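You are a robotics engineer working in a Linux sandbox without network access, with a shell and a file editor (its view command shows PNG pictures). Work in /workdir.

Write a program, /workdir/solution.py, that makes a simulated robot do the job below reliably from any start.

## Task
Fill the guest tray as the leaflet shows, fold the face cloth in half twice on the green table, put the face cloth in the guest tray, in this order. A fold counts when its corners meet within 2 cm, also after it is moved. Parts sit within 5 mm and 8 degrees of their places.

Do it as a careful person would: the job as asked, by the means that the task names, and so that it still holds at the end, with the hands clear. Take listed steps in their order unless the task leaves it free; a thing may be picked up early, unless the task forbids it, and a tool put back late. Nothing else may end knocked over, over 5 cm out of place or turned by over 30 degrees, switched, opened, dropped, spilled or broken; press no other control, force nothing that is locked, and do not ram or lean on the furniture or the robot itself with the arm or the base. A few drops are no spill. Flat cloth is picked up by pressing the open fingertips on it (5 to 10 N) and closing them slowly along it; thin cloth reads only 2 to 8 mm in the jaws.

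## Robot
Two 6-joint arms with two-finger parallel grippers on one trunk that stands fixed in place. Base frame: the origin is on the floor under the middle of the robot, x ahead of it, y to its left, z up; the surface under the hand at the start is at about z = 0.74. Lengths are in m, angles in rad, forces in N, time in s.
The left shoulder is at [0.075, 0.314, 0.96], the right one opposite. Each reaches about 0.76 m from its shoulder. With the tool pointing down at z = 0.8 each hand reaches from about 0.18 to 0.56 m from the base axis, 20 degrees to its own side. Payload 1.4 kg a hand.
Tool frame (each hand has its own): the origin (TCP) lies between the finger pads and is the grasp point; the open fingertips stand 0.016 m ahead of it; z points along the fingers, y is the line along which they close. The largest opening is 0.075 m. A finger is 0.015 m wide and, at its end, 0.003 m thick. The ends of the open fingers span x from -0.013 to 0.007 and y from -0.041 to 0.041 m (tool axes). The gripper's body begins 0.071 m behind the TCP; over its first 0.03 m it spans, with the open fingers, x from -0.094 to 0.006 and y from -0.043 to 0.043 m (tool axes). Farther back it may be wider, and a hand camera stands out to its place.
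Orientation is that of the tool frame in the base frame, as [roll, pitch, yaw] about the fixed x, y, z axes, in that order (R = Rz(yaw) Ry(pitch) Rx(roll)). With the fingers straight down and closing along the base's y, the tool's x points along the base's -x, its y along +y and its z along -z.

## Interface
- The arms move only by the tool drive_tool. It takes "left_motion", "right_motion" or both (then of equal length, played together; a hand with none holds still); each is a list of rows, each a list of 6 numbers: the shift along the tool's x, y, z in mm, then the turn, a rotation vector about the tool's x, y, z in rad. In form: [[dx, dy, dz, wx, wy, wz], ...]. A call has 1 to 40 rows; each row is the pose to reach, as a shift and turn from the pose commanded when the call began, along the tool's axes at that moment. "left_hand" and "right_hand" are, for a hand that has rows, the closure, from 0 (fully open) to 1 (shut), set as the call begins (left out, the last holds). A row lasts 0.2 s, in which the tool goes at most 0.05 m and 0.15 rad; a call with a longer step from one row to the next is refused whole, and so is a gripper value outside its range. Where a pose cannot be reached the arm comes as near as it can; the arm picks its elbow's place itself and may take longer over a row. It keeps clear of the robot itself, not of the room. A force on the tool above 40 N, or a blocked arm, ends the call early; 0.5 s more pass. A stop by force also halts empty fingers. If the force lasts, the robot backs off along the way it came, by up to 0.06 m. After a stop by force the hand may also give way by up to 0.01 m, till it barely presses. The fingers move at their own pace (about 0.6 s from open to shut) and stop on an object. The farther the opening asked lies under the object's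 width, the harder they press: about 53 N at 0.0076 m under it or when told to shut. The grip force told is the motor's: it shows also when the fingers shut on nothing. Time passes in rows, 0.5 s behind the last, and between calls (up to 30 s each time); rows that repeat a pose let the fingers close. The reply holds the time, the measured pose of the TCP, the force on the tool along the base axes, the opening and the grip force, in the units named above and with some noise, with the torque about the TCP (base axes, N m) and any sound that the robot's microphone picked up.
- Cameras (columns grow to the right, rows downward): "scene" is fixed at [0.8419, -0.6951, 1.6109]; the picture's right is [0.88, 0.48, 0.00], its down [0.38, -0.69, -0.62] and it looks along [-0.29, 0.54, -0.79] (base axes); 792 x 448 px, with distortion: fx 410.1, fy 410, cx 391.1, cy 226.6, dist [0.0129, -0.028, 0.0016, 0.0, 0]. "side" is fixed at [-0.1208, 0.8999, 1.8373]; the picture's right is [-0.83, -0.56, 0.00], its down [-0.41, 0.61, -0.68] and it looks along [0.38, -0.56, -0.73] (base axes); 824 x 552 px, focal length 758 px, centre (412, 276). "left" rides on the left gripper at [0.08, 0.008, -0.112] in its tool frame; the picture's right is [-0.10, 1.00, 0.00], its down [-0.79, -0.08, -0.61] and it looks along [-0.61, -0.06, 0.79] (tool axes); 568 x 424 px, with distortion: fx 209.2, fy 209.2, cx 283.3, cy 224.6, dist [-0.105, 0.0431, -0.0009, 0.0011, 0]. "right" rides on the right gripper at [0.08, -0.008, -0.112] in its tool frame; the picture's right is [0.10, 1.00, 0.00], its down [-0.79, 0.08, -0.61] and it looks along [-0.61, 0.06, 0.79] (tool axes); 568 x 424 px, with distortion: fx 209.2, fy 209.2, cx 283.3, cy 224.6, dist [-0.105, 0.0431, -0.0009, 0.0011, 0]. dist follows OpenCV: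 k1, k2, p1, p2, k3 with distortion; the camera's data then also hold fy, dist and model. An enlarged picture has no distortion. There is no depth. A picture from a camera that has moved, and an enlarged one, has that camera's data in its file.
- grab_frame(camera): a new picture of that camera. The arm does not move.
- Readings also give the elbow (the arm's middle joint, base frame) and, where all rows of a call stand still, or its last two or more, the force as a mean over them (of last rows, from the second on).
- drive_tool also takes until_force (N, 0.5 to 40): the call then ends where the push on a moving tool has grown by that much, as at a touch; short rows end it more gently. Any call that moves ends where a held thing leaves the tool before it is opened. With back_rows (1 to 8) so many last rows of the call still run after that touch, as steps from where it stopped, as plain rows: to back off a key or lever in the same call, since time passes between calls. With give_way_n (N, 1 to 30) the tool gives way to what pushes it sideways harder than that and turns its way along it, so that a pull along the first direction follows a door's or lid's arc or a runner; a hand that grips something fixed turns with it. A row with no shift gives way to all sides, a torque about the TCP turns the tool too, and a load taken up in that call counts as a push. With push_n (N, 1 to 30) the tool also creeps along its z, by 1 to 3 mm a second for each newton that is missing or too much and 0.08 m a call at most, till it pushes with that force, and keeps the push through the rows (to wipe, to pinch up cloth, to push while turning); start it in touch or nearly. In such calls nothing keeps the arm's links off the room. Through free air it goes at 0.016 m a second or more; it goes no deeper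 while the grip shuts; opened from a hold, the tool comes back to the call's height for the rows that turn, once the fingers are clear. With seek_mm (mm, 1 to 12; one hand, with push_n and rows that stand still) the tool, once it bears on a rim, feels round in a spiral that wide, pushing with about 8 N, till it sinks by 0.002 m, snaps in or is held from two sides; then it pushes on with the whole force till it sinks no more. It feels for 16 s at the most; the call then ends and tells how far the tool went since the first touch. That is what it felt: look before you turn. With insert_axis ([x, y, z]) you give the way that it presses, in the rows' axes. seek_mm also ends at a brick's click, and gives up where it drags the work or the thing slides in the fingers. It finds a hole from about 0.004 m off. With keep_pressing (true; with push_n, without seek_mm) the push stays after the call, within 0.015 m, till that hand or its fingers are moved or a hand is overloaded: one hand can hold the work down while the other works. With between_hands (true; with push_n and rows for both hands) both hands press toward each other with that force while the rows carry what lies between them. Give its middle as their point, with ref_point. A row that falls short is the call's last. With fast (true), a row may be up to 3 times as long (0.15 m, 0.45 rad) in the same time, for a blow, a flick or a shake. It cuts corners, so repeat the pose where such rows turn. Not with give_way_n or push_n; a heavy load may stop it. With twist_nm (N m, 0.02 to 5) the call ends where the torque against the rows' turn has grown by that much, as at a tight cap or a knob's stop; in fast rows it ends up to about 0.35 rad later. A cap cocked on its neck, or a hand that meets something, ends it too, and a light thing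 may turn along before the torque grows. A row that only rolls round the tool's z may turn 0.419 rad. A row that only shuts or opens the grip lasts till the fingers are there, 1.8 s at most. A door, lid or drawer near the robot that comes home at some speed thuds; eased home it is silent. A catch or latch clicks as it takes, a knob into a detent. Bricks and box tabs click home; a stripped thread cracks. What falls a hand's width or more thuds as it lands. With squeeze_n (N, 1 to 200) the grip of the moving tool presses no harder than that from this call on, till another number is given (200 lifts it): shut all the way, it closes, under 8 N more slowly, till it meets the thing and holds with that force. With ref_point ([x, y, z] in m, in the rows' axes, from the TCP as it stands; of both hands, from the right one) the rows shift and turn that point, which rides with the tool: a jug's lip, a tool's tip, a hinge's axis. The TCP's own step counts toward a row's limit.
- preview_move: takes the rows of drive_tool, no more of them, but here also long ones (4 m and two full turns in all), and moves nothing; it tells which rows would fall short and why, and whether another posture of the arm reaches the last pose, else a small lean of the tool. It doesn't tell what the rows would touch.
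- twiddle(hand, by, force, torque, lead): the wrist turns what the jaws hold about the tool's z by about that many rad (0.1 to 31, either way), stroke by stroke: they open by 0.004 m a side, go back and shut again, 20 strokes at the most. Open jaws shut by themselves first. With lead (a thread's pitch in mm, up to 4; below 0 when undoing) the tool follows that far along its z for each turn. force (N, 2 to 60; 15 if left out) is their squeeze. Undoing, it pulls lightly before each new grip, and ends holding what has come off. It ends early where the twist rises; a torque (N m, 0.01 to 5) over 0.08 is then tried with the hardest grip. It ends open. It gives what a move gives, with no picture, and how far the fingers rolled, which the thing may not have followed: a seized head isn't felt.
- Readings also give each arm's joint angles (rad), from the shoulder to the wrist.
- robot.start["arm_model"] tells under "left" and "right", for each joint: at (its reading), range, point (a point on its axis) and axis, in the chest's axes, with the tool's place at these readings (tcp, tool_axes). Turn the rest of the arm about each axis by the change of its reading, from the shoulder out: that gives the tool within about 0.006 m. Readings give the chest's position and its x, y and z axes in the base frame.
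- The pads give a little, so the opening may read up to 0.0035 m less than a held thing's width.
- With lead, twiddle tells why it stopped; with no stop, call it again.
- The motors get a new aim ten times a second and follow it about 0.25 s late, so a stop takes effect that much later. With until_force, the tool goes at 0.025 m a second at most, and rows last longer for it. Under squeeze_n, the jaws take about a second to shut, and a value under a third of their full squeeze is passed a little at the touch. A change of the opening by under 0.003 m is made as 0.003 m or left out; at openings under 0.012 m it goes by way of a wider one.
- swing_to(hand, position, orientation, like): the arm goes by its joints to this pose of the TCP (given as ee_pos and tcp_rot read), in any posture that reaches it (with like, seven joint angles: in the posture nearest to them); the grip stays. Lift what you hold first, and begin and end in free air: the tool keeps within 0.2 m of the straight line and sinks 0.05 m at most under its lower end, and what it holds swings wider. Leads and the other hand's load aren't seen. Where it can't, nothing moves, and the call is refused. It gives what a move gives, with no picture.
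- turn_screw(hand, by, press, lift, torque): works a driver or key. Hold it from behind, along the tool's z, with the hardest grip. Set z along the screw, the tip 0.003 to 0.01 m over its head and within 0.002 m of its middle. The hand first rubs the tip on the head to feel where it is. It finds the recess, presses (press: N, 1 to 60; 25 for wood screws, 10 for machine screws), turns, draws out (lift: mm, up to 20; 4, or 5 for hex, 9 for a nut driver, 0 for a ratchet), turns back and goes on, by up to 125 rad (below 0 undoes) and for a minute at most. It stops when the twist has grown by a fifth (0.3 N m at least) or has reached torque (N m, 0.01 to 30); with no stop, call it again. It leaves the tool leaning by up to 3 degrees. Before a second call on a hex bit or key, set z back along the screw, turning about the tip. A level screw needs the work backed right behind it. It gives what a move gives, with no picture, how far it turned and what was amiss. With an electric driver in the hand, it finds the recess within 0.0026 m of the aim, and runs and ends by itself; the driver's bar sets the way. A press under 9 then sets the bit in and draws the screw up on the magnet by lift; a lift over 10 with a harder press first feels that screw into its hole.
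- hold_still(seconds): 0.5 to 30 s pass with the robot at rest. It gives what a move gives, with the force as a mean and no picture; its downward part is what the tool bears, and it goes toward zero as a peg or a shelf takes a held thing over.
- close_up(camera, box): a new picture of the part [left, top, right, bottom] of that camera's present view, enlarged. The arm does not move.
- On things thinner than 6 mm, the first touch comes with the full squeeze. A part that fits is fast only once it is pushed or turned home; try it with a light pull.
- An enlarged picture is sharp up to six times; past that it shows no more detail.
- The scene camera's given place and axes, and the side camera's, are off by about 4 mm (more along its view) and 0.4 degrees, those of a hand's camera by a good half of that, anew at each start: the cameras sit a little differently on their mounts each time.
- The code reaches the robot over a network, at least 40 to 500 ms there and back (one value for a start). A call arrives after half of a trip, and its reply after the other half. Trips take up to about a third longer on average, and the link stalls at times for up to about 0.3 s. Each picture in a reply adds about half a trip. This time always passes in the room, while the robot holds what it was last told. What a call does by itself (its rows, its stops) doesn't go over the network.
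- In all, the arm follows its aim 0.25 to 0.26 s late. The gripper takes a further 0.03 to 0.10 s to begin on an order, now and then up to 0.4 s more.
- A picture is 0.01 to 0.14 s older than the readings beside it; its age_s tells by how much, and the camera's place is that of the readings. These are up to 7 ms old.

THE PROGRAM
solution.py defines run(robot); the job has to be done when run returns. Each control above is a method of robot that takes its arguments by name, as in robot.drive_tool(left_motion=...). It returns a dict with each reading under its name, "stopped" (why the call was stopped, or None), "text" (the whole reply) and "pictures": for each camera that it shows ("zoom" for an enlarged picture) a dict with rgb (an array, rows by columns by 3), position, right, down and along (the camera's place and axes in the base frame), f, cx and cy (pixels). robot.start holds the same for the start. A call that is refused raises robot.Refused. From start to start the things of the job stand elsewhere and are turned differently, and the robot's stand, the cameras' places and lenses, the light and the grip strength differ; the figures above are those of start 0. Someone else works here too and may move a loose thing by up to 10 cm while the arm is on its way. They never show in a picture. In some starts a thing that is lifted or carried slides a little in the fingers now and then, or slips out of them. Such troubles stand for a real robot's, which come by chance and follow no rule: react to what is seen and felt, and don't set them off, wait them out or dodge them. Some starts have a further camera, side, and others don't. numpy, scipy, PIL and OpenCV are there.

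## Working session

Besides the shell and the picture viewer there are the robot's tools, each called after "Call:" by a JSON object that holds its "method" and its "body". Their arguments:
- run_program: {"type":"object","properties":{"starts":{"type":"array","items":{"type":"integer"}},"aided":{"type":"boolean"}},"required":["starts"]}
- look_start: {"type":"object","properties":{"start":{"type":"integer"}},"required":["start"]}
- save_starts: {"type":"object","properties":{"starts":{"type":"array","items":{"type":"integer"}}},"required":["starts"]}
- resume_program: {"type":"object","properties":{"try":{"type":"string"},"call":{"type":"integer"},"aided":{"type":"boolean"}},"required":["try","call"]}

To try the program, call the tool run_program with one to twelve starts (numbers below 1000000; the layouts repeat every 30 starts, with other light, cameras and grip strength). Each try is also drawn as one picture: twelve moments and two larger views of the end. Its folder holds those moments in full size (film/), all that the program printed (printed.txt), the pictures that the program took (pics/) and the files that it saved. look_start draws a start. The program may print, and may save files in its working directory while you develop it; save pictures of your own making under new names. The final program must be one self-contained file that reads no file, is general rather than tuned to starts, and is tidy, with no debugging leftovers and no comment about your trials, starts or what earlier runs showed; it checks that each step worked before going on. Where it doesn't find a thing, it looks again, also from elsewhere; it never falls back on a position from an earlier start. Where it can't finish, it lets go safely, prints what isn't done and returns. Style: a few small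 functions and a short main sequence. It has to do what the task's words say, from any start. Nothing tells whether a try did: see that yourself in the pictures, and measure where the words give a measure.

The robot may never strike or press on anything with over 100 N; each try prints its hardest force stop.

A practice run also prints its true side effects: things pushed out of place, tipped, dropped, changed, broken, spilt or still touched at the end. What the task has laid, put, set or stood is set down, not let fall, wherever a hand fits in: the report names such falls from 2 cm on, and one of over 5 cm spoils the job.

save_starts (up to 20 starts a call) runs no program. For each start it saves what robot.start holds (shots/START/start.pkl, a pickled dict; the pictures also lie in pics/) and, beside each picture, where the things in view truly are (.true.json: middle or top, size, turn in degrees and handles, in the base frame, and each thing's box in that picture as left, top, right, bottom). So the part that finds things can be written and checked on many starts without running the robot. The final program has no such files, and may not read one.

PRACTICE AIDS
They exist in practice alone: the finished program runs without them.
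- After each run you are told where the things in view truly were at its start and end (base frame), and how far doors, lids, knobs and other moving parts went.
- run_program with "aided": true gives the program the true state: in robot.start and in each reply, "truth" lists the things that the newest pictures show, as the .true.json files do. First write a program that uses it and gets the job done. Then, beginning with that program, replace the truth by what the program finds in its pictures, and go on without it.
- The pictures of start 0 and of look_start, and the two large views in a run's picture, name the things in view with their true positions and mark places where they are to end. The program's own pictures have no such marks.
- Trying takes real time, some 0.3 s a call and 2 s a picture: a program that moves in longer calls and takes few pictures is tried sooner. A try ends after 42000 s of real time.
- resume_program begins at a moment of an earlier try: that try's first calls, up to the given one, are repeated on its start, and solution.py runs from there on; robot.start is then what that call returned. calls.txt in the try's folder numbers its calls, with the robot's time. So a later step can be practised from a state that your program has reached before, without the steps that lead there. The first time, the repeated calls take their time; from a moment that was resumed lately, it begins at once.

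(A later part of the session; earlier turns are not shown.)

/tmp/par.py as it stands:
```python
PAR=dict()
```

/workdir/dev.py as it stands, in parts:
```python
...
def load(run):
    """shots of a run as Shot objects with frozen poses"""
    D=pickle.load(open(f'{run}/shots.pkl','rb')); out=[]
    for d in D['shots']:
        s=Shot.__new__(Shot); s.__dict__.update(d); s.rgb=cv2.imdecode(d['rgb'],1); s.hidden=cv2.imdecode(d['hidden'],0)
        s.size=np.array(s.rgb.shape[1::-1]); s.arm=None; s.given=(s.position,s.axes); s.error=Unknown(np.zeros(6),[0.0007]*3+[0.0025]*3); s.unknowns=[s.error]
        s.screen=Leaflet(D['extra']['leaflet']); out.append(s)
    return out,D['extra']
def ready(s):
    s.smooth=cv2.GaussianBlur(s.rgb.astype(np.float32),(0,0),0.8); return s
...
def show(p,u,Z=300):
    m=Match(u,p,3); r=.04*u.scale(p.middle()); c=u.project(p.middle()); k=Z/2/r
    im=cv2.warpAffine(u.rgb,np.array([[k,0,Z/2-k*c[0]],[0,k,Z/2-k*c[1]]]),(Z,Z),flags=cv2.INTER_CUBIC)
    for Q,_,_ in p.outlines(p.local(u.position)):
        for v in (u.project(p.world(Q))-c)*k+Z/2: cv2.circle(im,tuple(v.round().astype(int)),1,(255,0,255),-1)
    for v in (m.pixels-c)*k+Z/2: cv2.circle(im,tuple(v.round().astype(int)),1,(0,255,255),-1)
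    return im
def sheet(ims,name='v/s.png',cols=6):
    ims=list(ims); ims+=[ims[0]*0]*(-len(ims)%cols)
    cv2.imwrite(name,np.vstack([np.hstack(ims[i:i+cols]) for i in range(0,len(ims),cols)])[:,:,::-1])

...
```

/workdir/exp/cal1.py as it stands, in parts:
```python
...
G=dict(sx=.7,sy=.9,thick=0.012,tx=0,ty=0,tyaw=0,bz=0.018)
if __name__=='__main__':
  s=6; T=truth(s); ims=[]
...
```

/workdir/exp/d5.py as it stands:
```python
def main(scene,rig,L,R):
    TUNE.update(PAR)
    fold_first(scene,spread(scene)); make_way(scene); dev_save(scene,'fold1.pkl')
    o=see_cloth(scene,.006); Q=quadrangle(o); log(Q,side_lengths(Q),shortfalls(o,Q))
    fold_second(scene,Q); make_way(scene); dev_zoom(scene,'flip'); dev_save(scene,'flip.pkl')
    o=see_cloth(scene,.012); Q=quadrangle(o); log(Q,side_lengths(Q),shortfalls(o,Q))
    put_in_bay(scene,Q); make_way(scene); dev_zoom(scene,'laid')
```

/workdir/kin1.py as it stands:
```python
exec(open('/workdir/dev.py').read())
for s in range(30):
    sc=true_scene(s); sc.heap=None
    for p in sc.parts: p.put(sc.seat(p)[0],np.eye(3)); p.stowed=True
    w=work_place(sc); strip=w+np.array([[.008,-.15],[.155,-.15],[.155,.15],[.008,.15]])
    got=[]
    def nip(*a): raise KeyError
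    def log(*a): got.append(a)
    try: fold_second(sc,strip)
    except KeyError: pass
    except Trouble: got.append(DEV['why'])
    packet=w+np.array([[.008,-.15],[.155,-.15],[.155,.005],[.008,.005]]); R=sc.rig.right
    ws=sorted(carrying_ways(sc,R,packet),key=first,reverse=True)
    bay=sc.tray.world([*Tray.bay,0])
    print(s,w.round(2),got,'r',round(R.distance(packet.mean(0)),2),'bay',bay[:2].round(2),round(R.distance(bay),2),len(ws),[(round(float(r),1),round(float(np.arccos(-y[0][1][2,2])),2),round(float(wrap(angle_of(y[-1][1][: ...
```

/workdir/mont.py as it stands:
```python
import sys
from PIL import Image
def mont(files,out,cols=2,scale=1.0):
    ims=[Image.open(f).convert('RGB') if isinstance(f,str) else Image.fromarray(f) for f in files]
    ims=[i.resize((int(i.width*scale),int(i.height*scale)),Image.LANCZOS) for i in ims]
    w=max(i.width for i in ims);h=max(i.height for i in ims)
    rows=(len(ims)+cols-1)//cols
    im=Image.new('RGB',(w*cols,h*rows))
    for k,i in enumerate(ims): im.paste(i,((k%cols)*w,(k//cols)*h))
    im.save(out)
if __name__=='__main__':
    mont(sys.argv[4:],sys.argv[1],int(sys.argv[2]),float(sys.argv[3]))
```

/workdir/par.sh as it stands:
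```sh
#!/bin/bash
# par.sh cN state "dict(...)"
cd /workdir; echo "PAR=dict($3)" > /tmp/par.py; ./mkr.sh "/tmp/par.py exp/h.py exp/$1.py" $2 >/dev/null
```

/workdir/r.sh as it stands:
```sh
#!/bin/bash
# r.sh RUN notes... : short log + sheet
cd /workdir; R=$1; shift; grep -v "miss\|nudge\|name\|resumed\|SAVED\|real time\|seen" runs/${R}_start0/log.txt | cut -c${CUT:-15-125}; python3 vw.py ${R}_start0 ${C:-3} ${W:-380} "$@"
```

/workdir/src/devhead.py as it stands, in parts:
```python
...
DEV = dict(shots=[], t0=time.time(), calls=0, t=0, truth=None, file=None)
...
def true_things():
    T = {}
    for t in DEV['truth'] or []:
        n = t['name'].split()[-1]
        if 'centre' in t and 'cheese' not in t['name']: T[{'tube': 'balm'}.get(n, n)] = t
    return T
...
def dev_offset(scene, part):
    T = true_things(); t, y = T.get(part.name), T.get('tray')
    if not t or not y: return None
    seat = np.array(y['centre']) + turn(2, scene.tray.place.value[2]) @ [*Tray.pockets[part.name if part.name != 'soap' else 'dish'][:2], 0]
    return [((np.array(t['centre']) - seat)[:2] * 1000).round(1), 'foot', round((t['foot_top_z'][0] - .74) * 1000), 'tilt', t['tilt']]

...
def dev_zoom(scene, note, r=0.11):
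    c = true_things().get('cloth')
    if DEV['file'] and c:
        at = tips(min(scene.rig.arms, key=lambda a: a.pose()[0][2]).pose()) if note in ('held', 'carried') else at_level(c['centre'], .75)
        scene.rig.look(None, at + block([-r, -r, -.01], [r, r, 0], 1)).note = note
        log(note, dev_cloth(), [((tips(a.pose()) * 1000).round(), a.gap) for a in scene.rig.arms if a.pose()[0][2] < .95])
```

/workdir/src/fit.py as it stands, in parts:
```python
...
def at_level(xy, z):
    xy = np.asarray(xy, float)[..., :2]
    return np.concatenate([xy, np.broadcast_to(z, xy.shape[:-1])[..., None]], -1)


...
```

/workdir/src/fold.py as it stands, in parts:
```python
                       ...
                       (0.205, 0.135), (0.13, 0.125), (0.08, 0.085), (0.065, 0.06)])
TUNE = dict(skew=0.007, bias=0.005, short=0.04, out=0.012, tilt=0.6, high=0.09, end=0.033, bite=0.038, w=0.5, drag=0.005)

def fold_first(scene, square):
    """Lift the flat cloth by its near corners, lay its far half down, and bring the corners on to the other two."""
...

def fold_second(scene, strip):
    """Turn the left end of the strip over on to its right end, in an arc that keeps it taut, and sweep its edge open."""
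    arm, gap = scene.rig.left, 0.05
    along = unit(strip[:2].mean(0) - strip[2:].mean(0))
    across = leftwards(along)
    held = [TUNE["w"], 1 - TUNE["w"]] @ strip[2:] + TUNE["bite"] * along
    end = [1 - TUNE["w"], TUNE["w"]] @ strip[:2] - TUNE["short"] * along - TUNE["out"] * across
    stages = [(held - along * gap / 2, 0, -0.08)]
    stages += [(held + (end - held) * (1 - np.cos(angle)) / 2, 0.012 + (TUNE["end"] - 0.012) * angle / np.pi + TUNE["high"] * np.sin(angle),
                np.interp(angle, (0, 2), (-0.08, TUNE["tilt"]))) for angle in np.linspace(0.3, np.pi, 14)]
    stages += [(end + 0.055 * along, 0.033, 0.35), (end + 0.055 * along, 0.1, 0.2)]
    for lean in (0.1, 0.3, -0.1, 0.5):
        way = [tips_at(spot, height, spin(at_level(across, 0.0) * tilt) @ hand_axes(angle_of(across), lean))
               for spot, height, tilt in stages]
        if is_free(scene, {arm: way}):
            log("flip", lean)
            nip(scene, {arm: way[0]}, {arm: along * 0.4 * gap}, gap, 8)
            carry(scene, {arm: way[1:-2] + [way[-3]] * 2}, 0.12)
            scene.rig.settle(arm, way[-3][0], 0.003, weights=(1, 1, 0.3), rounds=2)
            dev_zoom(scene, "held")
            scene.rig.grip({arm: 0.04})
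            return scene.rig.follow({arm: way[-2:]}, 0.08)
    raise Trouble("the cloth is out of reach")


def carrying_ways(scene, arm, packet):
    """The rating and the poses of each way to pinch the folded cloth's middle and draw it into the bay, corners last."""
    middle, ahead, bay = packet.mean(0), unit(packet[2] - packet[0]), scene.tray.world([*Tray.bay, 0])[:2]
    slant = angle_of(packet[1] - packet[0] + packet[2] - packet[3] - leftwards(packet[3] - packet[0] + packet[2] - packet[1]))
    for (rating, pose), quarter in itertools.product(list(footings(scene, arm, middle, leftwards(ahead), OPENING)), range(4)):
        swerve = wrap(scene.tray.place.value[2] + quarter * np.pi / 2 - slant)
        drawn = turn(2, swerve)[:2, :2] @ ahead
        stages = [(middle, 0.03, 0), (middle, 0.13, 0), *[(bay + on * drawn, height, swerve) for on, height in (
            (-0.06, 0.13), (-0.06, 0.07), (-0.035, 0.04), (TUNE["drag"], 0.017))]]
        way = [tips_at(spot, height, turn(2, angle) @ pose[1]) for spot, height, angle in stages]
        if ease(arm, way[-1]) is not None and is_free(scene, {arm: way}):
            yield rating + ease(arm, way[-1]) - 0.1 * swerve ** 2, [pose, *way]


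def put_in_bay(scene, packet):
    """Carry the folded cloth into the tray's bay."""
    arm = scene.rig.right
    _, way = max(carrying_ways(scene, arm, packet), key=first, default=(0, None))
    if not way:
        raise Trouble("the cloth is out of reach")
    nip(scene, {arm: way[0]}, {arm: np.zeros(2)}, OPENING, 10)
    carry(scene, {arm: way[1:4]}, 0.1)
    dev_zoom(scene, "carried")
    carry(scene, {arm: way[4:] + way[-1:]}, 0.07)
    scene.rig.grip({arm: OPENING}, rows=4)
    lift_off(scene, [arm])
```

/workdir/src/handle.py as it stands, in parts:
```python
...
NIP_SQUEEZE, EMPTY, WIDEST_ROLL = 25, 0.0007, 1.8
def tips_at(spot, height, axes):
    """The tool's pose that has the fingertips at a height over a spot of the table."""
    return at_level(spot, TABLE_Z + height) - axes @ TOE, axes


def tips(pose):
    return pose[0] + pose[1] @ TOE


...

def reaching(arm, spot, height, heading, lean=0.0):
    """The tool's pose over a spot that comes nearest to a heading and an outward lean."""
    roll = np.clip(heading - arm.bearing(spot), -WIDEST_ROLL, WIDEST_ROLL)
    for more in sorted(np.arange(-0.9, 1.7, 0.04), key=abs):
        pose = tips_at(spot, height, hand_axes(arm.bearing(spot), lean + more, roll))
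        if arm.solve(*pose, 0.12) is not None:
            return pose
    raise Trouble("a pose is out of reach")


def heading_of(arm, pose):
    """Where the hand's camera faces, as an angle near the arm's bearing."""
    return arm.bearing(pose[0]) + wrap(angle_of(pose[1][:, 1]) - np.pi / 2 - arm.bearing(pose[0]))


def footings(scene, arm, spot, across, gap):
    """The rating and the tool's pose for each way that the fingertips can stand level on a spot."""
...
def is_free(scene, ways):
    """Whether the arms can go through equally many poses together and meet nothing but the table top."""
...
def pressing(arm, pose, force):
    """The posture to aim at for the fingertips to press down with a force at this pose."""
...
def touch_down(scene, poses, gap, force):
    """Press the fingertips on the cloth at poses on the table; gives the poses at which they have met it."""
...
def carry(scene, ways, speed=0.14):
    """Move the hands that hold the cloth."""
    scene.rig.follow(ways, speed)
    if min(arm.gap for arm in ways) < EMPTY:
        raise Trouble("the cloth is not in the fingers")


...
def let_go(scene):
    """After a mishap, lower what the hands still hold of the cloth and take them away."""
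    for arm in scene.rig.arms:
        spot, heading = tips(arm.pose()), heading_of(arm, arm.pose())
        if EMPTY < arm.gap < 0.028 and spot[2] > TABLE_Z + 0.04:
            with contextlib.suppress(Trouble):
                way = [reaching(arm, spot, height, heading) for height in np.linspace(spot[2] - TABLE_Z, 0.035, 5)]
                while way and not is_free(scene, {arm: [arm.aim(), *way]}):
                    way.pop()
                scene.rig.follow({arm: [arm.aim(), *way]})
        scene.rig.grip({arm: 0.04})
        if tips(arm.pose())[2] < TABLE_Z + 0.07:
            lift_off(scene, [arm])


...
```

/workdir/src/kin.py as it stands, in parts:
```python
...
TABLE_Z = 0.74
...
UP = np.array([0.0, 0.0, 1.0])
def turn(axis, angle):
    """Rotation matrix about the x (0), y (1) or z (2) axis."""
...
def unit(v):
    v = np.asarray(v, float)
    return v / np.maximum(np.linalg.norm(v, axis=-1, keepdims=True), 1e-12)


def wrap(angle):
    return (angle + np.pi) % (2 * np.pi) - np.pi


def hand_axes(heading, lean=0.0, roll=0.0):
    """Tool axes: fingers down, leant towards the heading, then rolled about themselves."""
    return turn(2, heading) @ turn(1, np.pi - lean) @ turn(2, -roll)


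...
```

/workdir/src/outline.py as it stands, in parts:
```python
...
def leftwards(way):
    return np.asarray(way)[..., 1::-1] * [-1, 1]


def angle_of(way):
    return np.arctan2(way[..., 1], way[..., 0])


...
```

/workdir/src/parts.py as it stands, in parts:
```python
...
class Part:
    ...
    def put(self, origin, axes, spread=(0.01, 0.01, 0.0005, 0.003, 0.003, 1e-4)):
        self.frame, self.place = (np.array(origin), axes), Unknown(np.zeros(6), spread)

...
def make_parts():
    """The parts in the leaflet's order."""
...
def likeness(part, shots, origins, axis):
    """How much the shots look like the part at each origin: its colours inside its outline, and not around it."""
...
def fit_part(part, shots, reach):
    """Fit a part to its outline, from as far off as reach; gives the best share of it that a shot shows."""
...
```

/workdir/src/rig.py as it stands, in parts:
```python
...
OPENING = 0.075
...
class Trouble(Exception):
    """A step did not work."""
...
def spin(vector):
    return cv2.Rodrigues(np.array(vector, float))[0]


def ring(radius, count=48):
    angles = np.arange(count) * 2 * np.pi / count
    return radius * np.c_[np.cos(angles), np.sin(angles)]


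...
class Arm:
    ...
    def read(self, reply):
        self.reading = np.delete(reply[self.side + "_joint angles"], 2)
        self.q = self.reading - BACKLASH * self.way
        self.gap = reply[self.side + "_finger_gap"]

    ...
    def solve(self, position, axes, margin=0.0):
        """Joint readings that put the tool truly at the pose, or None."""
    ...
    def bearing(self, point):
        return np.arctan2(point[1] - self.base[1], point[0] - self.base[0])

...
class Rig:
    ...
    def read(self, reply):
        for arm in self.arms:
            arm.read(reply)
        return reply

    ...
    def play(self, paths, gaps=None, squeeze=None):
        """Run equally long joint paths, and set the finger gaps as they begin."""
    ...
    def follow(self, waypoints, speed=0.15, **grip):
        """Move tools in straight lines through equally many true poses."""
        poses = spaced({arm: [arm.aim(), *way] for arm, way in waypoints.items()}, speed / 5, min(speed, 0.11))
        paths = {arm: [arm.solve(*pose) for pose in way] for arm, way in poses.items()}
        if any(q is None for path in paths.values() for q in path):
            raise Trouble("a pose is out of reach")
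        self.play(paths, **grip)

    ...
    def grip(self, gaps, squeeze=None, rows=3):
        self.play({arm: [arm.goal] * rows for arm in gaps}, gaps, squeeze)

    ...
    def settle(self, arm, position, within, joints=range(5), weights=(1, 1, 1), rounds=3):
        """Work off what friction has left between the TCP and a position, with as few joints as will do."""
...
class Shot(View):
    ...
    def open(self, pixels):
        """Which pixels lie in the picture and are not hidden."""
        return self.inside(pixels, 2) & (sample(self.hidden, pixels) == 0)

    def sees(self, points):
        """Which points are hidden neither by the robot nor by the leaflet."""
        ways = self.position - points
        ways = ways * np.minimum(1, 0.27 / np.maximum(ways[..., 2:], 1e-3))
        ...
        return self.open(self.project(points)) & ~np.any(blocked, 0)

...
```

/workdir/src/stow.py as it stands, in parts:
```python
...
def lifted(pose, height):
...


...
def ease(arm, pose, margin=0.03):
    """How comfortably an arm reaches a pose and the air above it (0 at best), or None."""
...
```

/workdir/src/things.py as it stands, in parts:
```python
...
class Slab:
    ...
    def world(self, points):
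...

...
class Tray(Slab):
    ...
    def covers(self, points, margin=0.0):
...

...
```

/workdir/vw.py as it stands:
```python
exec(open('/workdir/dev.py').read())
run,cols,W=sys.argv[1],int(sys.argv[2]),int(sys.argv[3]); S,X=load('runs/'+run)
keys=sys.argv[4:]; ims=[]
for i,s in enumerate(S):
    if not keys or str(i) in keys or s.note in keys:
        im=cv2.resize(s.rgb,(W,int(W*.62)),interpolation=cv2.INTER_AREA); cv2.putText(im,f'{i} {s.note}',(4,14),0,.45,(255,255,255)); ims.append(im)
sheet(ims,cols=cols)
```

View /workdir/v/s.png

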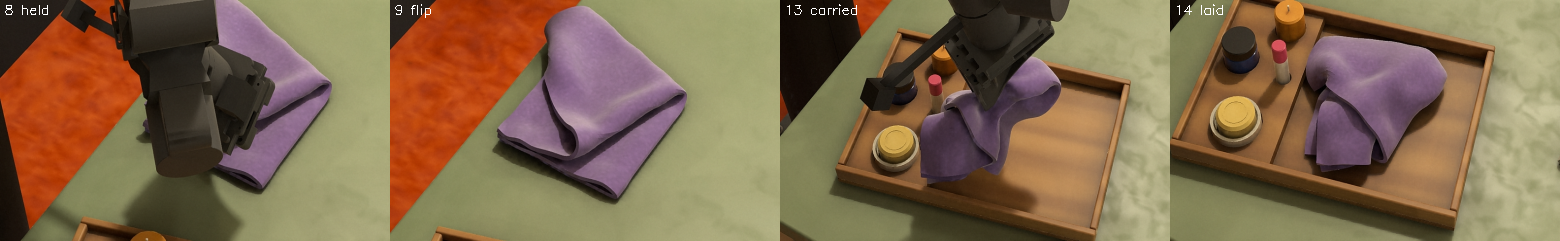

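```bash
cd /workdir; python3 - <<'E'
s=open('src/fold.py').read()
a=s.index('def fold_second'); b=s.index('def carrying_ways')
s=s[:a]+'''def scoop(scene, arm, poses, gaps):
    """Pinch up both layers of an edge: the hand tilts as it closes, so that the outer finger stays on the table."""
    sunk = touch_down(scene, {arm: poses[0]}, gaps[0], TUNE["force"])[arm][0][2] - poses[0][0][2]
    for pose, gap in zip(poses[1:], gaps[1:]):
        scene.rig.play({arm: [pressing(arm, lifted(pose, sunk), TUNE["force"])] * 3}, {arm: gap}, NIP_SQUEEZE)
        log("scoop", arm.gap * 1000, (tips(arm.pose()) - tips(pose)) * 1000)


def fold_second(scene, strip):
    """Turn the left end of the strip over on to its right end, in an arc that keeps it taut, and sweep its edge open."""
    arm, gaps = scene.rig.left, (0.062, 0.042, 0.022, 0.0)
    along = unit(strip[:2].mean(0) - strip[2:].mean(0))
    across = leftwards(along)
    held = [TUNE["w"], 1 - TUNE["w"]] @ strip[2:] + TUNE["bite"] * along
    end = [1 - TUNE["w"], TUNE["w"]] @ strip[:2] - TUNE["short"] * along - TUNE["out"] * across
    stages = [(held - along * max(gap, 0.01) / 2, 0, -tilt) for gap, tilt in zip(gaps, (0.07, 0.1, TUNE["scoop"] * 0.65, TUNE["scoop"]))]
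    stages += [(held + (end - held) * (1 - np.cos(angle)) / 2, 0.012 + (TUNE["end"] - 0.012) * angle / np.pi + TUNE["high"] * np.sin(angle),
                np.interp(angle, (0.3, 2), (-TUNE["scoop"], TUNE["tilt"]))) for angle in np.linspace(0.1, np.pi, 15)]
    stages += [(end + 0.055 * along, 0.033, 0.35), (end + 0.055 * along, 0.1, 0.2)]
    for lean in (0.2, 0.35, 0.05, 0.5):
        way = [tips_at(spot, height, spin(at_level(across, 0.0) * tilt) @ hand_axes(angle_of(across), lean))
               for spot, height, tilt in stages]
        if is_free(scene, {arm: way}):
            log("flip", lean)
            scoop(scene, arm, way, gaps)
            carry(scene, {arm: way[len(gaps):-2] + [way[-3]] * 2}, 0.12)
            scene.rig.settle(arm, way[-3][0], 0.003, weights=(1, 1, 0.3), rounds=2)
            dev_zoom(scene, "held")
            scene.rig.grip({arm: 0.04})
            return scene.rig.follow({arm: way[-2:]}, 0.08)
    raise Trouble("the cloth is out of reach")


'''+s[b:]
s=s.replace("drag=0.005)","drag=0.005, scoop=0.3, force=8)").replace("tilt=0.6","tilt=0.5")
open('src/fold.py','w').write(s)
s=open('exp/d5.py').read()
s=s.replace("    fold_first(scene","    if PAR.get('first'): fold_first(scene")
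open('exp/d5.py','w').write(s)
E
grep SAVED runs/048_start0/log.txt; python3 kin1.py | cut -d' ' -f4-6 | tr -d '\n' | grep -o "0\.[0-9]*)\|reach" | sort | uniq -c; ./par.sh d5 runs/048_start0/fold1.pkl ""
```

```text
[c283 t552 p4] SAVED fold1.pkl 283
[c302 t585 p9] SAVED flip.pkl 302Traceback (most recent call last):
  File "/workdir/kin1.py", line 9, in <module>
    try: fold_second(sc,strip)
         ~~~~~~~~~~~^^^^^^^^^^
  File "/workdir/src/fold.py", line 56, in fold_second
    scoop(scene, arm, way, gaps)
    ~~~~~^^^^^^^^^^^^^^^^^^^^^^^
  File "/workdir/src/fold.py", line 34, in scoop
    sunk = touch_down(scene, {arm: poses[0]}, gaps[0], TUNE["force"])[arm][0][2] - poses[0][0][2]
           ~~~~~~~~~~^^^^^^^^^^^^^^^^^^^^^^^^^^^^^^^^^^^^^^^^^^^^^^^^
  File "/workdir/src/handle.py", line 81, in touch_down
    travel(scene, arm, arm.solve(*lifted(pose, HOVER)), max(gap, 1e-4))
    ~~~~~~^^^^^^^^^^^^^^^^^^^^^^^^^^^^^^^^^^^^^^^^^^^^^^^^^^^^^^^^^^^^^
  File "/workdir/src/scene.py", line 166, in travel
    scene.rig.play({arm: behind[1:] + ending}, gap and {arm: gap})
    ~~~~~~~~~~~~~~^^^^^^^^^^^^^^^^^^^^^^^^^^^^^^^^^^^^^^^^^^^^^^^^
  File "/workdir/src/rig.py", line 205, in play
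    reply = self.read(self.robot.drive_tool(**call))
                      ^^^^^^^^^^^^^^^^^^^^^
AttributeError: 'FakeRobot' object has no attribute 'drive_tool'
```

```bash
cd /workdir && sed -i 's/def nip(\*a)/def scoop(*a)/' kin1.py; python3 kin1.py | grep -o "flip', [0-9.]*\|reach" | sort | uniq -c
```

```text
     28 flip', 0.2
      2 flip', 0.35
```

Call:
{"method": "resume_program", "body": {"try": "048_start0", "call": 283, "aided": true}}

```text
start 0: the program ran to its end; ended at 627 s after 38 calls; force stops 0; side effects: none; picture: runs/049_start0/film.png
truly, at the start (base frame, m): guest tray middle [0.494, -0.181, 0.753], turned 104.0 degrees; round soap dish middle [0.315, 0.438, 0.751], turned 122.0 degrees; round honey soap middle [0.547, 0.342, 0.754], turned -68.0 degrees; hand salve pot middle [0.645, 0.225, 0.761], turned -125.0 degrees; votive candle middle [0.38, 0.326, 0.765], turned -129.0 degrees; lip balm tube middle [0.373, 0.241, 0.773], turned -109.0 degrees; face cloth middle [0.483, 0.064, 0.763], its own corners [[0.505, 0.058, 0.743], [0.509, -0.043, 0.747], [0.458, 0.081, 0.798], [0.541, 0.178, 0.743]], 24% lying open; green table top [0.61, 0.05, 0.74], turned -90.0 degrees; guest tray top [0.545, -0.169, 0.746], turned 104.0 degrees
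truly, at the end (base frame, m): guest tray middle [0.494, -0.181, 0.753], turned 104.0 degrees; round soap dish middle [0.412, -0.264, 0.757], turned -18.0 degrees; round honey soap middle [0.413, -0.264, 0.766], turned -157.0 degrees; hand salve pot middle [0.368, -0.19, 0.767], turned -153.0 degrees; votive candle middle [0.397, -0.129, 0.771], turned 158.0 degrees; lip balm tube middle [0.426, -0.198, 0.779], turned 179.0 degrees; face cloth middle [0.542, -0.169, 0.763], its own corners [[0.509, -0.243, 0.768], [0.494, -0.244, 0.749], [0.496, -0.256, 0.754], [0.489, -0.257, 0.763]], 24% lying open; green table top [0.61, 0.05, 0.74], turned -90.0 degrees; guest tray top [0.545, -0.169, 0.746], turned 104.0 degrees
```

```bash
cd /workdir && CUT=15-150 C=4 W=390 ./r.sh 049 held flip carried laid | tail -12
```

```text
 flip 0.2
 pressed [[[365.8794, 303.0483, 0.9921], [-5.8685, 0.5255, 0.7037], [-0.4, 1.9, 12.6]]]
 scoop 41.8 [-5.3789, 2.7786, 1.8334]
 scoop 22.0 [-5.1406, 4.9769, 1.9432]
 scoop 12.1 [-4.1811, 4.4302, 2.2594]
 held [[[306, 60, 49], [291, 25, 3], [292, 23, 15], [295, 23, 33]], 0.26] [[[349.0, 52.0, 770.0], 0.005]]
 flip [[[304, 37, 32], [291, 25, 3], [291, 22, 9], [290, 17, 19]], 0.27] []
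 [[0.287, 0.0135], [0.4262, 0.0119], [0.4375, 0.1626], [0.2901, 0.1735]] [0.1392, 0.1511, 0.1478, 0.16] [0.006, 0.0025, 0.0068, 0.0053]
 pressed [[[360.1902, 90.379, 11.7457], [0.3054, -1.6891, 0.1193], [-0.2, 0.8, 10.8]]]
 shut [[13.3, [-0.5309, -2.5401, -1.3204]]]
 carried [[[475, -296, 132], [471, -282, 45], [466, -308, 99], [460, -306, 103]], 0.15] [[[514.0, -226.0, 868.0], 0.0124]]
 laid [[[509, -243, 28], [494, -244, 9], [496, -256, 14], [489, -257, 23]], 0.24] []
```

View /workdir/v/s.png

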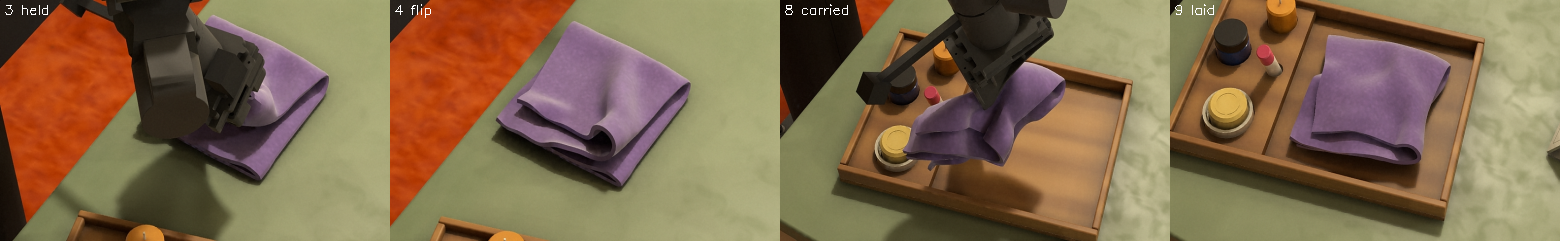

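```bash
cd /workdir; python3 - <<'E'
s=open('src/fold.py').read()
a=s.index('def carrying_ways'); b=s.index('def put_in_bay')
s=s[:a]+'''def carrying_ways(scene, arm, packet):
    """The rating and the poses of each way to pinch the folded cloth's middle and draw it into the bay, corners last."""
    middle, ahead = packet.mean(0), unit(packet[2] - packet[0])
    slant = angle_of(packet[1] - packet[0] + packet[2] - packet[3] - leftwards(packet[3] - packet[0] + packet[2] - packet[1]))
    for (rating, pose), quarter in itertools.product(footings(scene, arm, middle, leftwards(ahead), OPENING), range(4)):
        swerve = wrap(scene.tray.place.value[2] + quarter * np.pi / 2 - slant)
        drawn = turn(2, quarter * np.pi / 2) @ [1, 1, 0]
        stages = [(middle, 0.03, 0), (middle, 0.17, 0)]
        for on, height in ((-0.04, 0.17), (-0.04, 0.08), (-0.022, 0.04), (TUNE["drag"], 0.017)):
            clear_of_parts = np.minimum(on * drawn, [1, 0.008, 0])
            stages.append((scene.tray.world(clear_of_parts + [*Tray.bay, 0]), height, swerve))
        way = [tips_at(spot, height, turn(2, angle) @ pose[1]) for spot, height, angle in stages]
        if ease(arm, way[-1]) is not None:
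            way[1:4] = [within_reach(arm, high) for high in way[1:4]]
            if is_free(scene, {arm: way}):
                yield rating + ease(arm, way[-1]) - 0.1 * swerve ** 2 + 0.2 * drawn[1], [pose, *way]


'''+s[b:]
open('src/fold.py','w').write(s)
s=open('src/handle.py').read()
a=s.index('def reaching'); b=s.index('def heading_of')
s=s[:a]+'''def within_reach(arm, pose):
    """The pose, leaned outwards or inwards about the fingertips as far as the arm needs to reach it."""
    aside = turn(2, arm.bearing(tips(pose)))[:, 1]
    for lean in sorted(np.arange(-0.9, 1.7, 0.04), key=abs):
        leaned = tips_at(tips(pose), tips(pose)[2] - TABLE_Z, spin(-lean * aside) @ pose[1])
        if arm.solve(*leaned, 0.12) is not None:
            return leaned
    raise Trouble("a pose is out of reach")


def reaching(arm, spot, height, heading, lean=0.0):
    """The tool's pose over a spot that comes nearest to a heading and an outward lean."""
    roll = np.clip(heading - arm.bearing(spot), -WIDEST_ROLL, WIDEST_ROLL)
    return within_reach(arm, tips_at(spot, height, hand_axes(arm.bearing(spot), lean, roll)))


'''+s[b:]
open('src/handle.py','w').write(s)
E
grep -A4 "def hand_axes" src/kin.py; python3 kin1.py | sed 's/.*bay//' | cut -c14-60 | paste - - | column -t -s$'\t'; for s in 9 7 8; do echo == $s; grep -v "miss\|nudge\|  >>\|locate\|heap\|tray " runs/011_start$s/log.txt | sed 's/\(\.[0-9]\)[0-9]*\([],]\)/\1\2/g' | awk -v s=$s '(s==9&&/pick balm/)||(s==8&&/pick balm/)||(s==7&&/pick dish/){p=1} p' | cut -c1-150 | head -34; done
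```

```text
def hand_axes(heading, lean=0.0, roll=0.0):
    """Tool axes: fingers down, leant towards the heading, then rolled about themselves."""
    return turn(2, heading) @ turn(1, np.pi - lean) @ turn(2, -roll)


== 9
[c194 t372 p58] pick balm left -1.0026 -1.0
[c198 t382 p60] close balm 0.86 [-0.6, 2.6, 0.3]
[c200 t388 p60] gripped 0.0155 [-0.0, 0.0, 0.0]
[c201 t389 p60] relay -0.004 [0.2, -0.0, 0.7]
[c203 t394 p61] load balm 0.9362 [-0.3, -0.2, -0.8, -2.2, -4.7, 0.0] true [[0.7, -2.5, -0.1], 1]
[c204 t396 p61] stood [-2.0, -0.8, -0.5]
[c206 t400 p61] pick balm right -0.0026 -1.0
[c210 t409 p63] close balm 0.7475 [-2.0, -1.9, -0.8]
[c212 t415 p63] gripped 0.0155 [-0.0, 0.0, 0.0]
[c215 t420 p64] load balm 0.9318 [0.4, -0.1, -0.3, -2.1, 8.3, 0.0] true [[1.1, -3.3, 0.9], 1]
[c217 t423 p65] load balm 0.7727 [0.2, -0.2, -0.1, 4.7, -2.8, -0.0] true [[0.2, -1.6, 1.0], 1]
[c217 t423 p65] height [1.4, 0.3, 7.0]
[c220 t427 p65] true offset [[-1.4, -1.2], foot, 25, tilt, 1]
[c221 t429 p65] sunk [-0.9, -0.3, 1.8] true offset [[-0.4, -1.2], foot, 17, tilt, 2]
[c222 t436 p65] rubbed [-8.8, -3.2, 2.4] true offset [[4.6, 0.8], foot, 15, tilt, 13]
[c224 t439 p66] load balm 0.5581 [-0.0, 0.4, 0.8, -4.2, 12.2, 0.0] true [[-3.8, -3.1, 1.2], 15]
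[c224 t439 p66] height [-0.9, 0.2, 7.1]
[c225 t440 p66] true offset [[-3.3, -2.2], foot, 24, tilt, 15]
[c226 t443 p66] sunk [-2.3, -1.2, 2.5] true offset [[-1.3, -1.2], foot, 17, tilt, 17]
[c227 t450 p66] rubbed [-8.0, -3.7, 3.5] true offset [[2.7, -0.2], foot, 16, tilt, 24]
[c229 t452 p67] load balm 0.4792 [-1.9, -0.1, -0.9, 8.6, 8.9, 0.0] true [[-4.1, -3.4, 2.8], 26]
[c229 t452 p67] height [-2.7, 0.4, 5.1]
[c232 t457 p67] true offset [[-4.3, -2.2], foot, 25, tilt, 25]
[c233 t459 p67] sunk [-2.5, -1.1, 5.1] true offset [[-2.3, -2.2], foot, 17, tilt, 27]
[c236 t462 p68] seated balm 0.404 [3.1, -2.4, 0.1, 12.5, -0.4, -0.0] true offset [[20.8, 3.9], foot, 16, tilt, 90]
[c237 t466 p68] SAVED state.pkl 237
[c237 t466 p68] real time 504 cpu 40
== 7
[c62 t77 p20] pick dish left -1.9535 -1.951
[c65 t94 p22] close dish 0.8824 [-0.0, -0.7, -0.0]
[c67 t101 p22] gripped 0.0551 [-0.0, 0.0, 0.0]
[c68 t103 p22] relay -1.1144 [0.2, 0.0, 0.7]
[c70 t108 p23] load dish 0.8462 [0.1, 0.6, 0.1, -2.4, 4.2, -0.0] true [[2.2, 1.9, -0.6], 1]
[c71 t110 p23] stood [0.5, -0.5, -0.1]
[c73 t114 p23] pick dish right -1.0987 -1.951
[c77 t122 p25] close dish 0.8156 [0.5, -0.3, -0.1]
[c81 t132 p25] gripped 0.0551 [-0.0, 0.0, 0.0]
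[c84 t137 p26] load dish 0.4433 [-1.3, -0.1, 2.9, -67.7, 14.0, -0.0] true [[4.0, 4.1, -4.4], 0]
[c86 t140 p27] load dish 0.4167 [-0.1, 1.1, -0.6, -10.0, 7.5, -0.0] true [[4.0, 4.6, -2.6], 3]
[c86 t140 p27] height [-0.6, 0.3, 6.1]
[c89 t144 p27] true offset [[1.6, 0.4], foot, 15, tilt, 3]
[c90 t146 p27] sunk [-0.8, 0.5, 0.8] true offset [[1.6, 0.4], foot, 13, tilt, 3]
[c91 t152 p27] rubbed [-0.7, -0.5, -0.4] true offset [[1.6, 0.4], foot, 13, tilt, 3]
[c93 t154 p28] load dish 0.4375 [0.1, 0.7, -0.2, -2.7, -2.9, -0.0] true [[3.2, 3.3, -2.7], 3]
[c93 t154 p28] height [0.1, -4.2, 4.6]
[c96 t158 p28] true offset [[1.0, 2.1], foot, 17, tilt, 4]
[c97 t160 p28] sunk [-0.6, -1.0, 0.2] true offset [[1.0, 2.1], foot, 13, tilt, 4]
[c98 t167 p28] rubbed [-1.0, -0.2, 0.6] true offset [[1.0, 1.1], foot, 12, tilt, 4]
[c100 t170 p29] load dish 0.4737 [0.0, 1.1, -0.4, 6.9, -0.4, -0.0] true [[3.7, 2.6, -2.8], 3]
[c100 t170 p29] height [-4.5, -3.1, 3.0]
[c103 t173 p29] true offset [[-1.1, -0.8], foot, 17, tilt, 4]
[c104 t175 p29] sunk [-1.5, -0.0, 1.2] true offset [[2.9, 0.2], foot, 13, tilt, 5]
[c105 t182 p29] rubbed [-0.6, 0.0, 1.9] true offset [[0.9, 0.2], foot, 12, tilt, 5]
[c107 t184 p30] load dish 0.4421 [-0.1, 0.9, -0.3, 5.9, -7.3, -0.0] true [[2.9, 2.2, -2.7], 3]
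[c107 t184 p30] height [-4.1, -1.1, 3.9]
[c108 t186 p30] true offset [[-0.3, -0.7], foot, 19, tilt, 4]
[c109 t188 p30] sunk [-0.1, -0.3, 2.5] true offset [[0.7, 0.3], foot, 12, tilt, 4]
[c110 t195 p30] rubbed [-0.4, 0.7, 3.1] true offset [[0.7, -0.7], foot, 12, tilt, 5]
[c110 t195 p30] TROUBLE the dish does not go into its place
[c127 t224 p37] stock True []
[c129 t229 p38] load dish 0.3571 [-1.3, -0.8, -0.7, 12.2, 51.2, 0.0] true [[3.5, 3.7, -1.7], 3]
[c131 t232 p39] load dish 0.383 [0.2, 0.7, 1.3, 15.9, -22.0, 0.0] true [[4.0, 2.6, -3.0], 6]
== 8
[c189 t374 p58] pick balm left -1.049 -1.0
[c193 t385 p60] close balm 0.9495 [-0.5, -0.5, 0.1]
[c197 t395 p60] gripped 0.0 [0.0, 0.0, 0.0]
[c197 t395 p60] TROUBLE the balm is not in the fingers
[c215 t428 p67] stock True []
[c215 t428 p67] pick balm left -1.0533 -1.0
[c218 t434 p69] close balm 0.9495 [-2.9, 0.5, 0.5]
[c222 t444 p69] gripped 0.0 [0.0, 0.0, 0.0]
[c222 t444 p69] TROUBLE the balm is not in the fingers
[c240 t478 p76] stock True []
[c240 t478 p76] pick balm left -1.0532 -1.0
[c243 t484 p78] close balm 0.9394 [-1.6, 0.4, 0.0]
[c247 t494 p78] gripped 0.0 [0.0, 0.0, 0.0]
[c247 t494 p78] TROUBLE the balm is not in the fingers
[c265 t528 p85] stock True []
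[c265 t528 p85] pick balm left -1.055 -1.0
[c268 t534 p87] close balm 0.9394 [-0.9, -0.5, 0.5]
[c272 t543 p87] gripped 0.0148 [0.0, 0.0, 0.0]
[c273 t545 p87] relay -0.0055 [0.3, -0.0, 0.8]
[c275 t548 p88] load balm 0.8987 [-1.3, 1.2, 0.6, -34.7, 0.4, -0.0] true [[2.9, -1.2, -0.8], 2]
[c276 t551 p88] stood [5.3, 2.3, 2.7]
[c278 t554 p88] pick balm right -0.0026 -1.0
[c282 t563 p90] close balm 0.8485 [7.6, 2.7, -0.7]
[c285 t571 p90] gripped 0.0156 [-0.0, 0.0, 0.0]
[c288 t576 p91] load balm 0.9 [0.9, 0.6, -0.2, -1.9, 7.7, 0.0] true [[2.3, -3.4, 0.9], 1]
[c290 t579 p92] load balm 0.7561 [0.2, 0.6, -0.2, 1.3, 2.5, 0.0] true [[2.3, -1.3, 1.3], 1]
[c290 t579 p92] height [0.7, 2.2, 7.9]
[c293 t584 p92] true offset [[-0.0, 0.7], foot, 22, tilt, 1]
[c294 t586 p92] sunk [-3.0, -0.7, 1.0] true offset [[2.0, 0.7], foot, 18, tilt, 1]
[c295 t593 p92] rubbed [-2.7, -0.7, 1.0] true offset [[2.0, 0.7], foot, 18, tilt, 2]
[c297 t596 p93] load balm 0.8 [-0.0, 0.6, 0.0, 0.2, -0.9, 0.0] true [[2.6, -0.9, 0.9], 1]
[c297 t596 p93] height [-1.0, 1.7, 6.6]
[c298 t598 p93] true offset [[-1.1, 0.5], foot, 25, tilt, 1]
[c299 t600 p93] sunk [-1.8, 0.6, 11.6] true offset [[0.9, -0.5], foot, 6, tilt, 1]bash: column: command not found
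Traceback (most recent call last):
  File "/workdir/kin1.py", line 13, in <module>
    ws=sorted(carrying_ways(sc,R,packet),key=first,reverse=True)
  File "/workdir/src/fold.py", line 78, in carrying_ways
    way[1:4] = [within_reach(arm, high) for high in way[1:4]]
                ~~~~~~~~~~~~^^^^^^^^^^^
  File "/workdir/src/handle.py", line 30, in within_reach
    raise Trouble("a pose is out of reach")
Trouble: a pose is out of reach
```

```bash
cd /workdir && python3 - <<'E'
s=open('src/fold.py').read()
s=s.replace('''        if ease(arm, way[-1]) is not None:
            way[1:4] = [within_reach(arm, high) for high in way[1:4]]
            if is_free(scene, {arm: way}):''','''        with contextlib.suppress(Trouble):
            way[1:4] = [within_reach(arm, high) for high in way[1:4]]
            if ease(arm, way[-1]) is not None and is_free(scene, {arm: way}):''')
open('src/fold.py','w').write(s)
E
python3 kin1.py | sed 's/.*bay//' | cut -c14-46 | paste - - - ; sed -n '24,56p' dev.py; ls runs | grep 011; for s in 0 1 2 3 4 5 8 9 11; do grep -h "load \|sunk\|rubbed" runs/011_start$s/log.txt | awk '{if($4=="load"){n=$5} else {gsub(/[\[\],]/,""); printf "%s%s:%.0f,%.0f,%.0f ", (n!=l?"| " substr(n,1,1) " ":""), substr($4,1,1), $5,$6,$7; l=n}} END{print ""}'; done; grep -A6 "close balm" runs/011_start8/log.txt | head -7 | cut -c1-150
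```

```text
] 0.5 5 [(-0.6, 0.28, 0.2), (-0.8	] 0.31 8 [(-0.1, 0.05, 0.2), (-0.	] 0.54 3 [(-0.8, 0.5, 0.2), (-1.0
] 0.43 7 [(-0.3, 0.05, -1.6), (-0	] 0.38 8 [(-0.0, 0.05, 0.0), (-0.	] 0.51 5 [(-0.6, 0.28, 0.5), (-0.
] 0.47 6 [(-0.6, 0.28, -1.8), (-0	] 0.39 8 [(-0.2, 0.28, 0.3), (-0.	0.54 3 [(-0.8, 0.5, -0.1), (-1.1,
] 0.4 11 [(-0.1, 0.05, 0.7), (-0.	] 0.4 8 [(-0.0, 0.05, -0.2), (-0.	] 0.31 4 [(-0.3, 0.28, 0.4), (-0.
] 0.36 10 [(-0.0, 0.05, -0.3), (-	] 0.37 8 [(-0.1, 0.05, 0.2), (-0.	] 0.34 8 [(-0.0, 0.05, -0.2), (-0
] 0.51 6 [(-0.6, 0.28, -0.5), (-0	] 0.48 7 [(-0.6, 0.28, -0.1), (-0	] 0.42 8 [(-0.2, 0.28, 0.0), (-0.
] 0.43 7 [(-0.4, 0.05, -0.2), (-0	] 0.29 8 [(-0.0, 0.05, 0.1), (-0.	] 0.5 3 [(-0.7, 0.5, -1.5), (-0.8
] 0.35 9 [(-0.1, 0.05, 0.3), (-0.	] 0.39 8 [(-0.1, 0.05, -0.0), (-0	] 0.34 8 [(-0.0, 0.05, -0.3), (-0
] 0.48 7 [(-0.6, 0.28, 0.5), (-0.	] 0.45 10 [(-0.5, 0.05, -0.7), (-	] 0.36 7 [(-0.4, 0.05, -0.3), (-0
] 0.38 8 [(-0.1, 0.05, 0.3), (-0.	] 0.47 5 [(-0.6, 0.28, 0.4), (-0.	] 0.32 8 [(-0.1, 0.05, 0.3), (-0.
def load(run):
    """shots of a run as Shot objects with frozen poses"""
    D=pickle.load(open(f'{run}/shots.pkl','rb')); out=[]
    for d in D['shots']:
        s=Shot.__new__(Shot); s.__dict__.update(d); s.rgb=cv2.imdecode(d['rgb'],1); s.hidden=cv2.imdecode(d['hidden'],0)
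        s.size=np.array(s.rgb.shape[1::-1]); s.arm=None; s.given=(s.position,s.axes); s.error=Unknown(np.zeros(6),[0.0007]*3+[0.0025]*3); s.unknowns=[s.error]
        s.screen=Leaflet(D['extra']['leaflet']); out.append(s)
    return out,D['extra']
def ready(s):
    s.smooth=cv2.GaussianBlur(s.rgb.astype(np.float32),(0,0),0.8); return s
def dots(im,shot,P,col,r=0):
    for u in shot.project(P).reshape(-1,2):
        if shot.inside(u): cv2.circle(im,(int(round(u[0])),int(round(u[1]))),r,col,-1)
def overlay(shot,bodies,hid=True):
    im=shot.rgb.copy()
    if hid: im[cv2.morphologyEx(shot.hidden,cv2.MORPH_GRADIENT,np.ones((2,2)))>0]=(255,0,255)
    for b in bodies:
        o,R=b.pose()
        if hasattr(b,'outlines'):
            for P,_,_ in b.outlines((shot.position-o)@R): dots(im,shot,P@R.T+o,(0,255,255))
        else: dots(im,shot,b.corners(),(0,0,255),2)
    return im
def show(p,u,Z=300):
    m=Match(u,p,3); r=.04*u.scale(p.middle()); c=u.project(p.middle()); k=Z/2/r
    im=cv2.warpAffine(u.rgb,np.array([[k,0,Z/2-k*c[0]],[0,k,Z/2-k*c[1]]]),(Z,Z),flags=cv2.INTER_CUBIC)
    for Q,_,_ in p.outlines(p.local(u.position)):
        for v in (u.project(p.world(Q))-c)*k+Z/2: cv2.circle(im,tuple(v.round().astype(int)),1,(255,0,255),-1)
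    for v in (m.pixels-c)*k+Z/2: cv2.circle(im,tuple(v.round().astype(int)),1,(0,255,255),-1)
    return im
def sheet(ims,name='v/s.png',cols=6):
    ims=list(ims); ims+=[ims[0]*0]*(-len(ims)%cols)
    cv2.imwrite(name,np.vstack([np.hstack(ims[i:i+cols]) for i in range(0,len(ims),cols)])[:,:,::-1])

011_start0
011_start1
011_start11
011_start2
011_start20
011_start3
011_start4
011_start5
011_start6
011_start7
011_start8
011_start9
| d s:-1,0,2 r:-1,0,6 | s s:-1,-0,11 | p s:-1,1,8 | c s:-1,1,11 | b s:0,-1,12 
| d s:-3,-0,5 | s s:-1,-1,10 | p s:-0,1,11 | c s:-0,-0,13 | b s:-4,-0,0 r:-3,-1,-1 s:-0,1,12 
| d s:0,-0,8 | s s:-2,-1,11 | p s:-1,-0,11 | c s:-1,2,11 | b s:1,-0,12 
| d s:-2,0,6 | s s:-1,-0,12 | p s:0,0,11 | c s:-1,0,12 | b s:-2,0,-0 r:-2,-0,-0 s:-1,0,10 
| d s:-1,-1,4 | s s:-1,1,9 | p s:-1,1,10 | c s:-3,1,4 r:-1,0,13 | b s:-2,-1,11 
| d s:-3,0,7 | s s:-0,-0,11 | p s:1,1,11 | c s:1,0,14 | b s:0,0,12 
| d s:1,0,9 | s s:-1,1,10 | p s:0,-0,12 | c s:0,-1,13 | b s:-3,-1,1 r:-3,-1,1 s:-2,1,12 
| d s:-1,-0,7 | s s:-0,0,7 | p s:-4,5,1 r:-3,9,0 s:-0,-1,11 | c s:1,2,6 | b s:-1,-0,2 r:-9,-3,2 s:-2,-1,3 r:-8,-4,4 s:-3,-1,5 
| d s:-3,1,2 r:0,2,9 | s s:-2,2,9 | p s:-2,-1,10 | c s:-0,1,13 | b s:-1,-0,-0 r:-1,-1,-1 s:1,0,11 
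[c193 t385 p60] close balm 0.9495 [-0.5129, -0.5695, 0.1033]
[c194 t388 p60] miss [-8.9654, 0.7414, -10.8221]
[c195 t390 p60] nudge [0.0, 22.1, 0.0, 21.6, -13.0, 0.0] [0.0, 31.0, 0.0, 48.0, 1.0, 0.0] [1.0, 1.0, 1.0, -1.0, -1.0, 1.0] [-1.7, -3.0, 52.6, -2.0, -2
[c195 t390 p60] miss [6.6462, -4.783, 3.8588]
[c196 t391 p60] nudge [0.0, 0.0, -17.3, -10.6, -14.5, 0.0] [0.0, 2.0, -96.4, 6.0, -13.0, 0.0] [1.0, 1.0, -1.0, -1.0, 1.0, 1.0] [-1.7, -11.9, -2.0, -2.
[c197 t395 p60] gripped 0.0 [0.0148, 0.0, 0.0733]
[c197 t395 p60] TROUBLE the balm is not in the fingers
```

```bash
cd /workdir && grep -H "  >>" runs/01[01]_start*/log.txt | cut -c6-170 | head -20; grep -H "TROUBLE" runs/011_start*/log.txt | sed 's/.*start\([0-9]*\).*TROUBLE the/\1/' | sort | uniq -c
```

```text
011_start8/log.txt:[c109 t216 p33]   >> stopped in row 5 (right hand): the held thing left the tool; the commanded pose is now the measured one
      1 1 pot is not where it was
      2 20 dish is not where it was
      6 20 pot is not where it was
      2 5 dish is not where it was
      6 6 dish is not where it was
      6 7 candle is not where it was
      2 7 dish does not go into its place
      3 8 balm is not in the fingers
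      1 8 move was cut short
      1 9 soap is not where it was
```

```bash
cd /workdir && cat > bench.py <<'E'
# offline benchmark of part fitting on stored hand/scene shots
exec(open('/workdir/dev.py').read())
import glob,collections
def things(s):
    DEV['truth']=s.truth; return true_things()
def cases(runs,every=1):
    for run in runs:
        S,X=load(run)
        for i,s in enumerate(S):
            if i<19 or s.cam=='scene' or i%every: continue
            T=things(s); ready(s)
            for p in make_parts():
                t=T.get(p.name)
                if not t or t['tilt']>2: continue
                o=at_level(t['centre'],t['foot_top_z'][0]); p.put(o,np.eye(3))
                if np.linalg.norm(o-s.position)>.25 or s.sees(p.world(p.corners)).mean()<.45: continue
                if p.name=='dish' and np.linalg.norm(np.subtract(T.get('soap',dict(centre=[0,0,0]))['centre'],t['centre'])[:2])<.05: continue
                kind='table' if o[2]<.743 else 'seat' if o[2]<.7535 and Tray(X['tray']).covers(o) else 'held'
                yield run[5:],i,s,p,o,kind
if __name__=='__main__':
    R=collections.defaultdict(list); bad=[]; rng=np.random.default_rng(0)
    for run,i,s,p,o,kind in cases(sorted(sum([glob.glob('runs/'+a) for a in sys.argv[1:]],[]))):
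        p.put(o,np.eye(3),(.004,.004,.003,.01,.01,1e-4)); sh=fit_part(p,[s],.004); li=likeness(p,[s],p.pose()[0][None],UP)[0]
        bad.append((sh,run,i,p.name,kind,show(p,s,190)))
        p.put(o+at_level(ring(.06,12)[rng.integers(12)],0),np.eye(3)); neg=fit_part(p,[s],.004)
        R[p.name,kind].append((sh,li,neg))
    for k,v in sorted(R.items()):
        v=np.array(v); print(k,len(v),'share',np.percentile(v[:,0],[0,5,25,50]).round(2),'like',np.percentile(v[:,1],[25,50]).round(2),'neg',np.percentile(v[:,2],[90,100]).round(2))
    bad.sort(key=first); ims=[]
    for b in bad[:16]: cv2.putText(b[-1],f'{b[1][9:]} {b[2]} {b[4]} {b[0]:.2f}',(2,12),0,.45,(255,255,255)); ims.append(b[-1])
    sheet(ims,cols=8)
E
time python3 bench.py '011_*'
```

```text
('balm', 'held') 8 share [0.75 0.79 0.9  0.91] like [0.48 0.5 ] neg [0.04 0.11]
('balm', 'seat') 8 share [0.42 0.44 0.59 0.65] like [0.45 0.61] neg [0.08 0.11]
('balm', 'table') 51 share [0.68 0.69 0.78 0.86] like [0.66 0.71] neg [0.09 0.55]
('candle', 'held') 7 share [0.55 0.64 0.85 0.87] like [0.25 0.5 ] neg [0.02 0.06]
('candle', 'seat') 35 share [0.45 0.62 0.7  0.75] like [0.33 0.68] neg [0.04 0.06]
('candle', 'table') 48 share [0.43 0.46 0.61 0.68] like [0.29 0.69] neg [0.   0.03]
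('dish', 'held') 11 share [0.71 0.71 0.77 0.83] like [0. 0.] neg [0.18 0.18]
('dish', 'seat') 11 share [0.46 0.48 0.56 0.72] like [0.31 0.45] neg [0.08 0.12]
('dish', 'table') 54 share [0.11 0.27 0.63 0.86] like [0.16 0.34] neg [0.12 0.2 ]
('pot', 'held') 7 share [0.59 0.6  0.62 0.65] like [0.27 0.38] neg [0. 0.]
('pot', 'seat') 62 share [0.15 0.18 0.28 0.36] like [0.29 0.52] neg [0.02 0.15]
('pot', 'table') 46 share [0.26 0.41 0.6  0.67] like [0.52 0.59] neg [0.05 0.09]
('soap', 'held') 8 share [0.41 0.53 0.8  0.83] like [0.   0.19] neg [0.   0.01]
('soap', 'seat') 60 share [0.49 0.57 0.63 0.69] like [0.36 0.68] neg [0.01 0.12]
('soap', 'table') 43 share [0.72 0.77 0.82 0.89] like [0.72 0.76] neg [0.   0.03]
real	1m6.019s
user	1m5.272s
sys	0m0.815s
```

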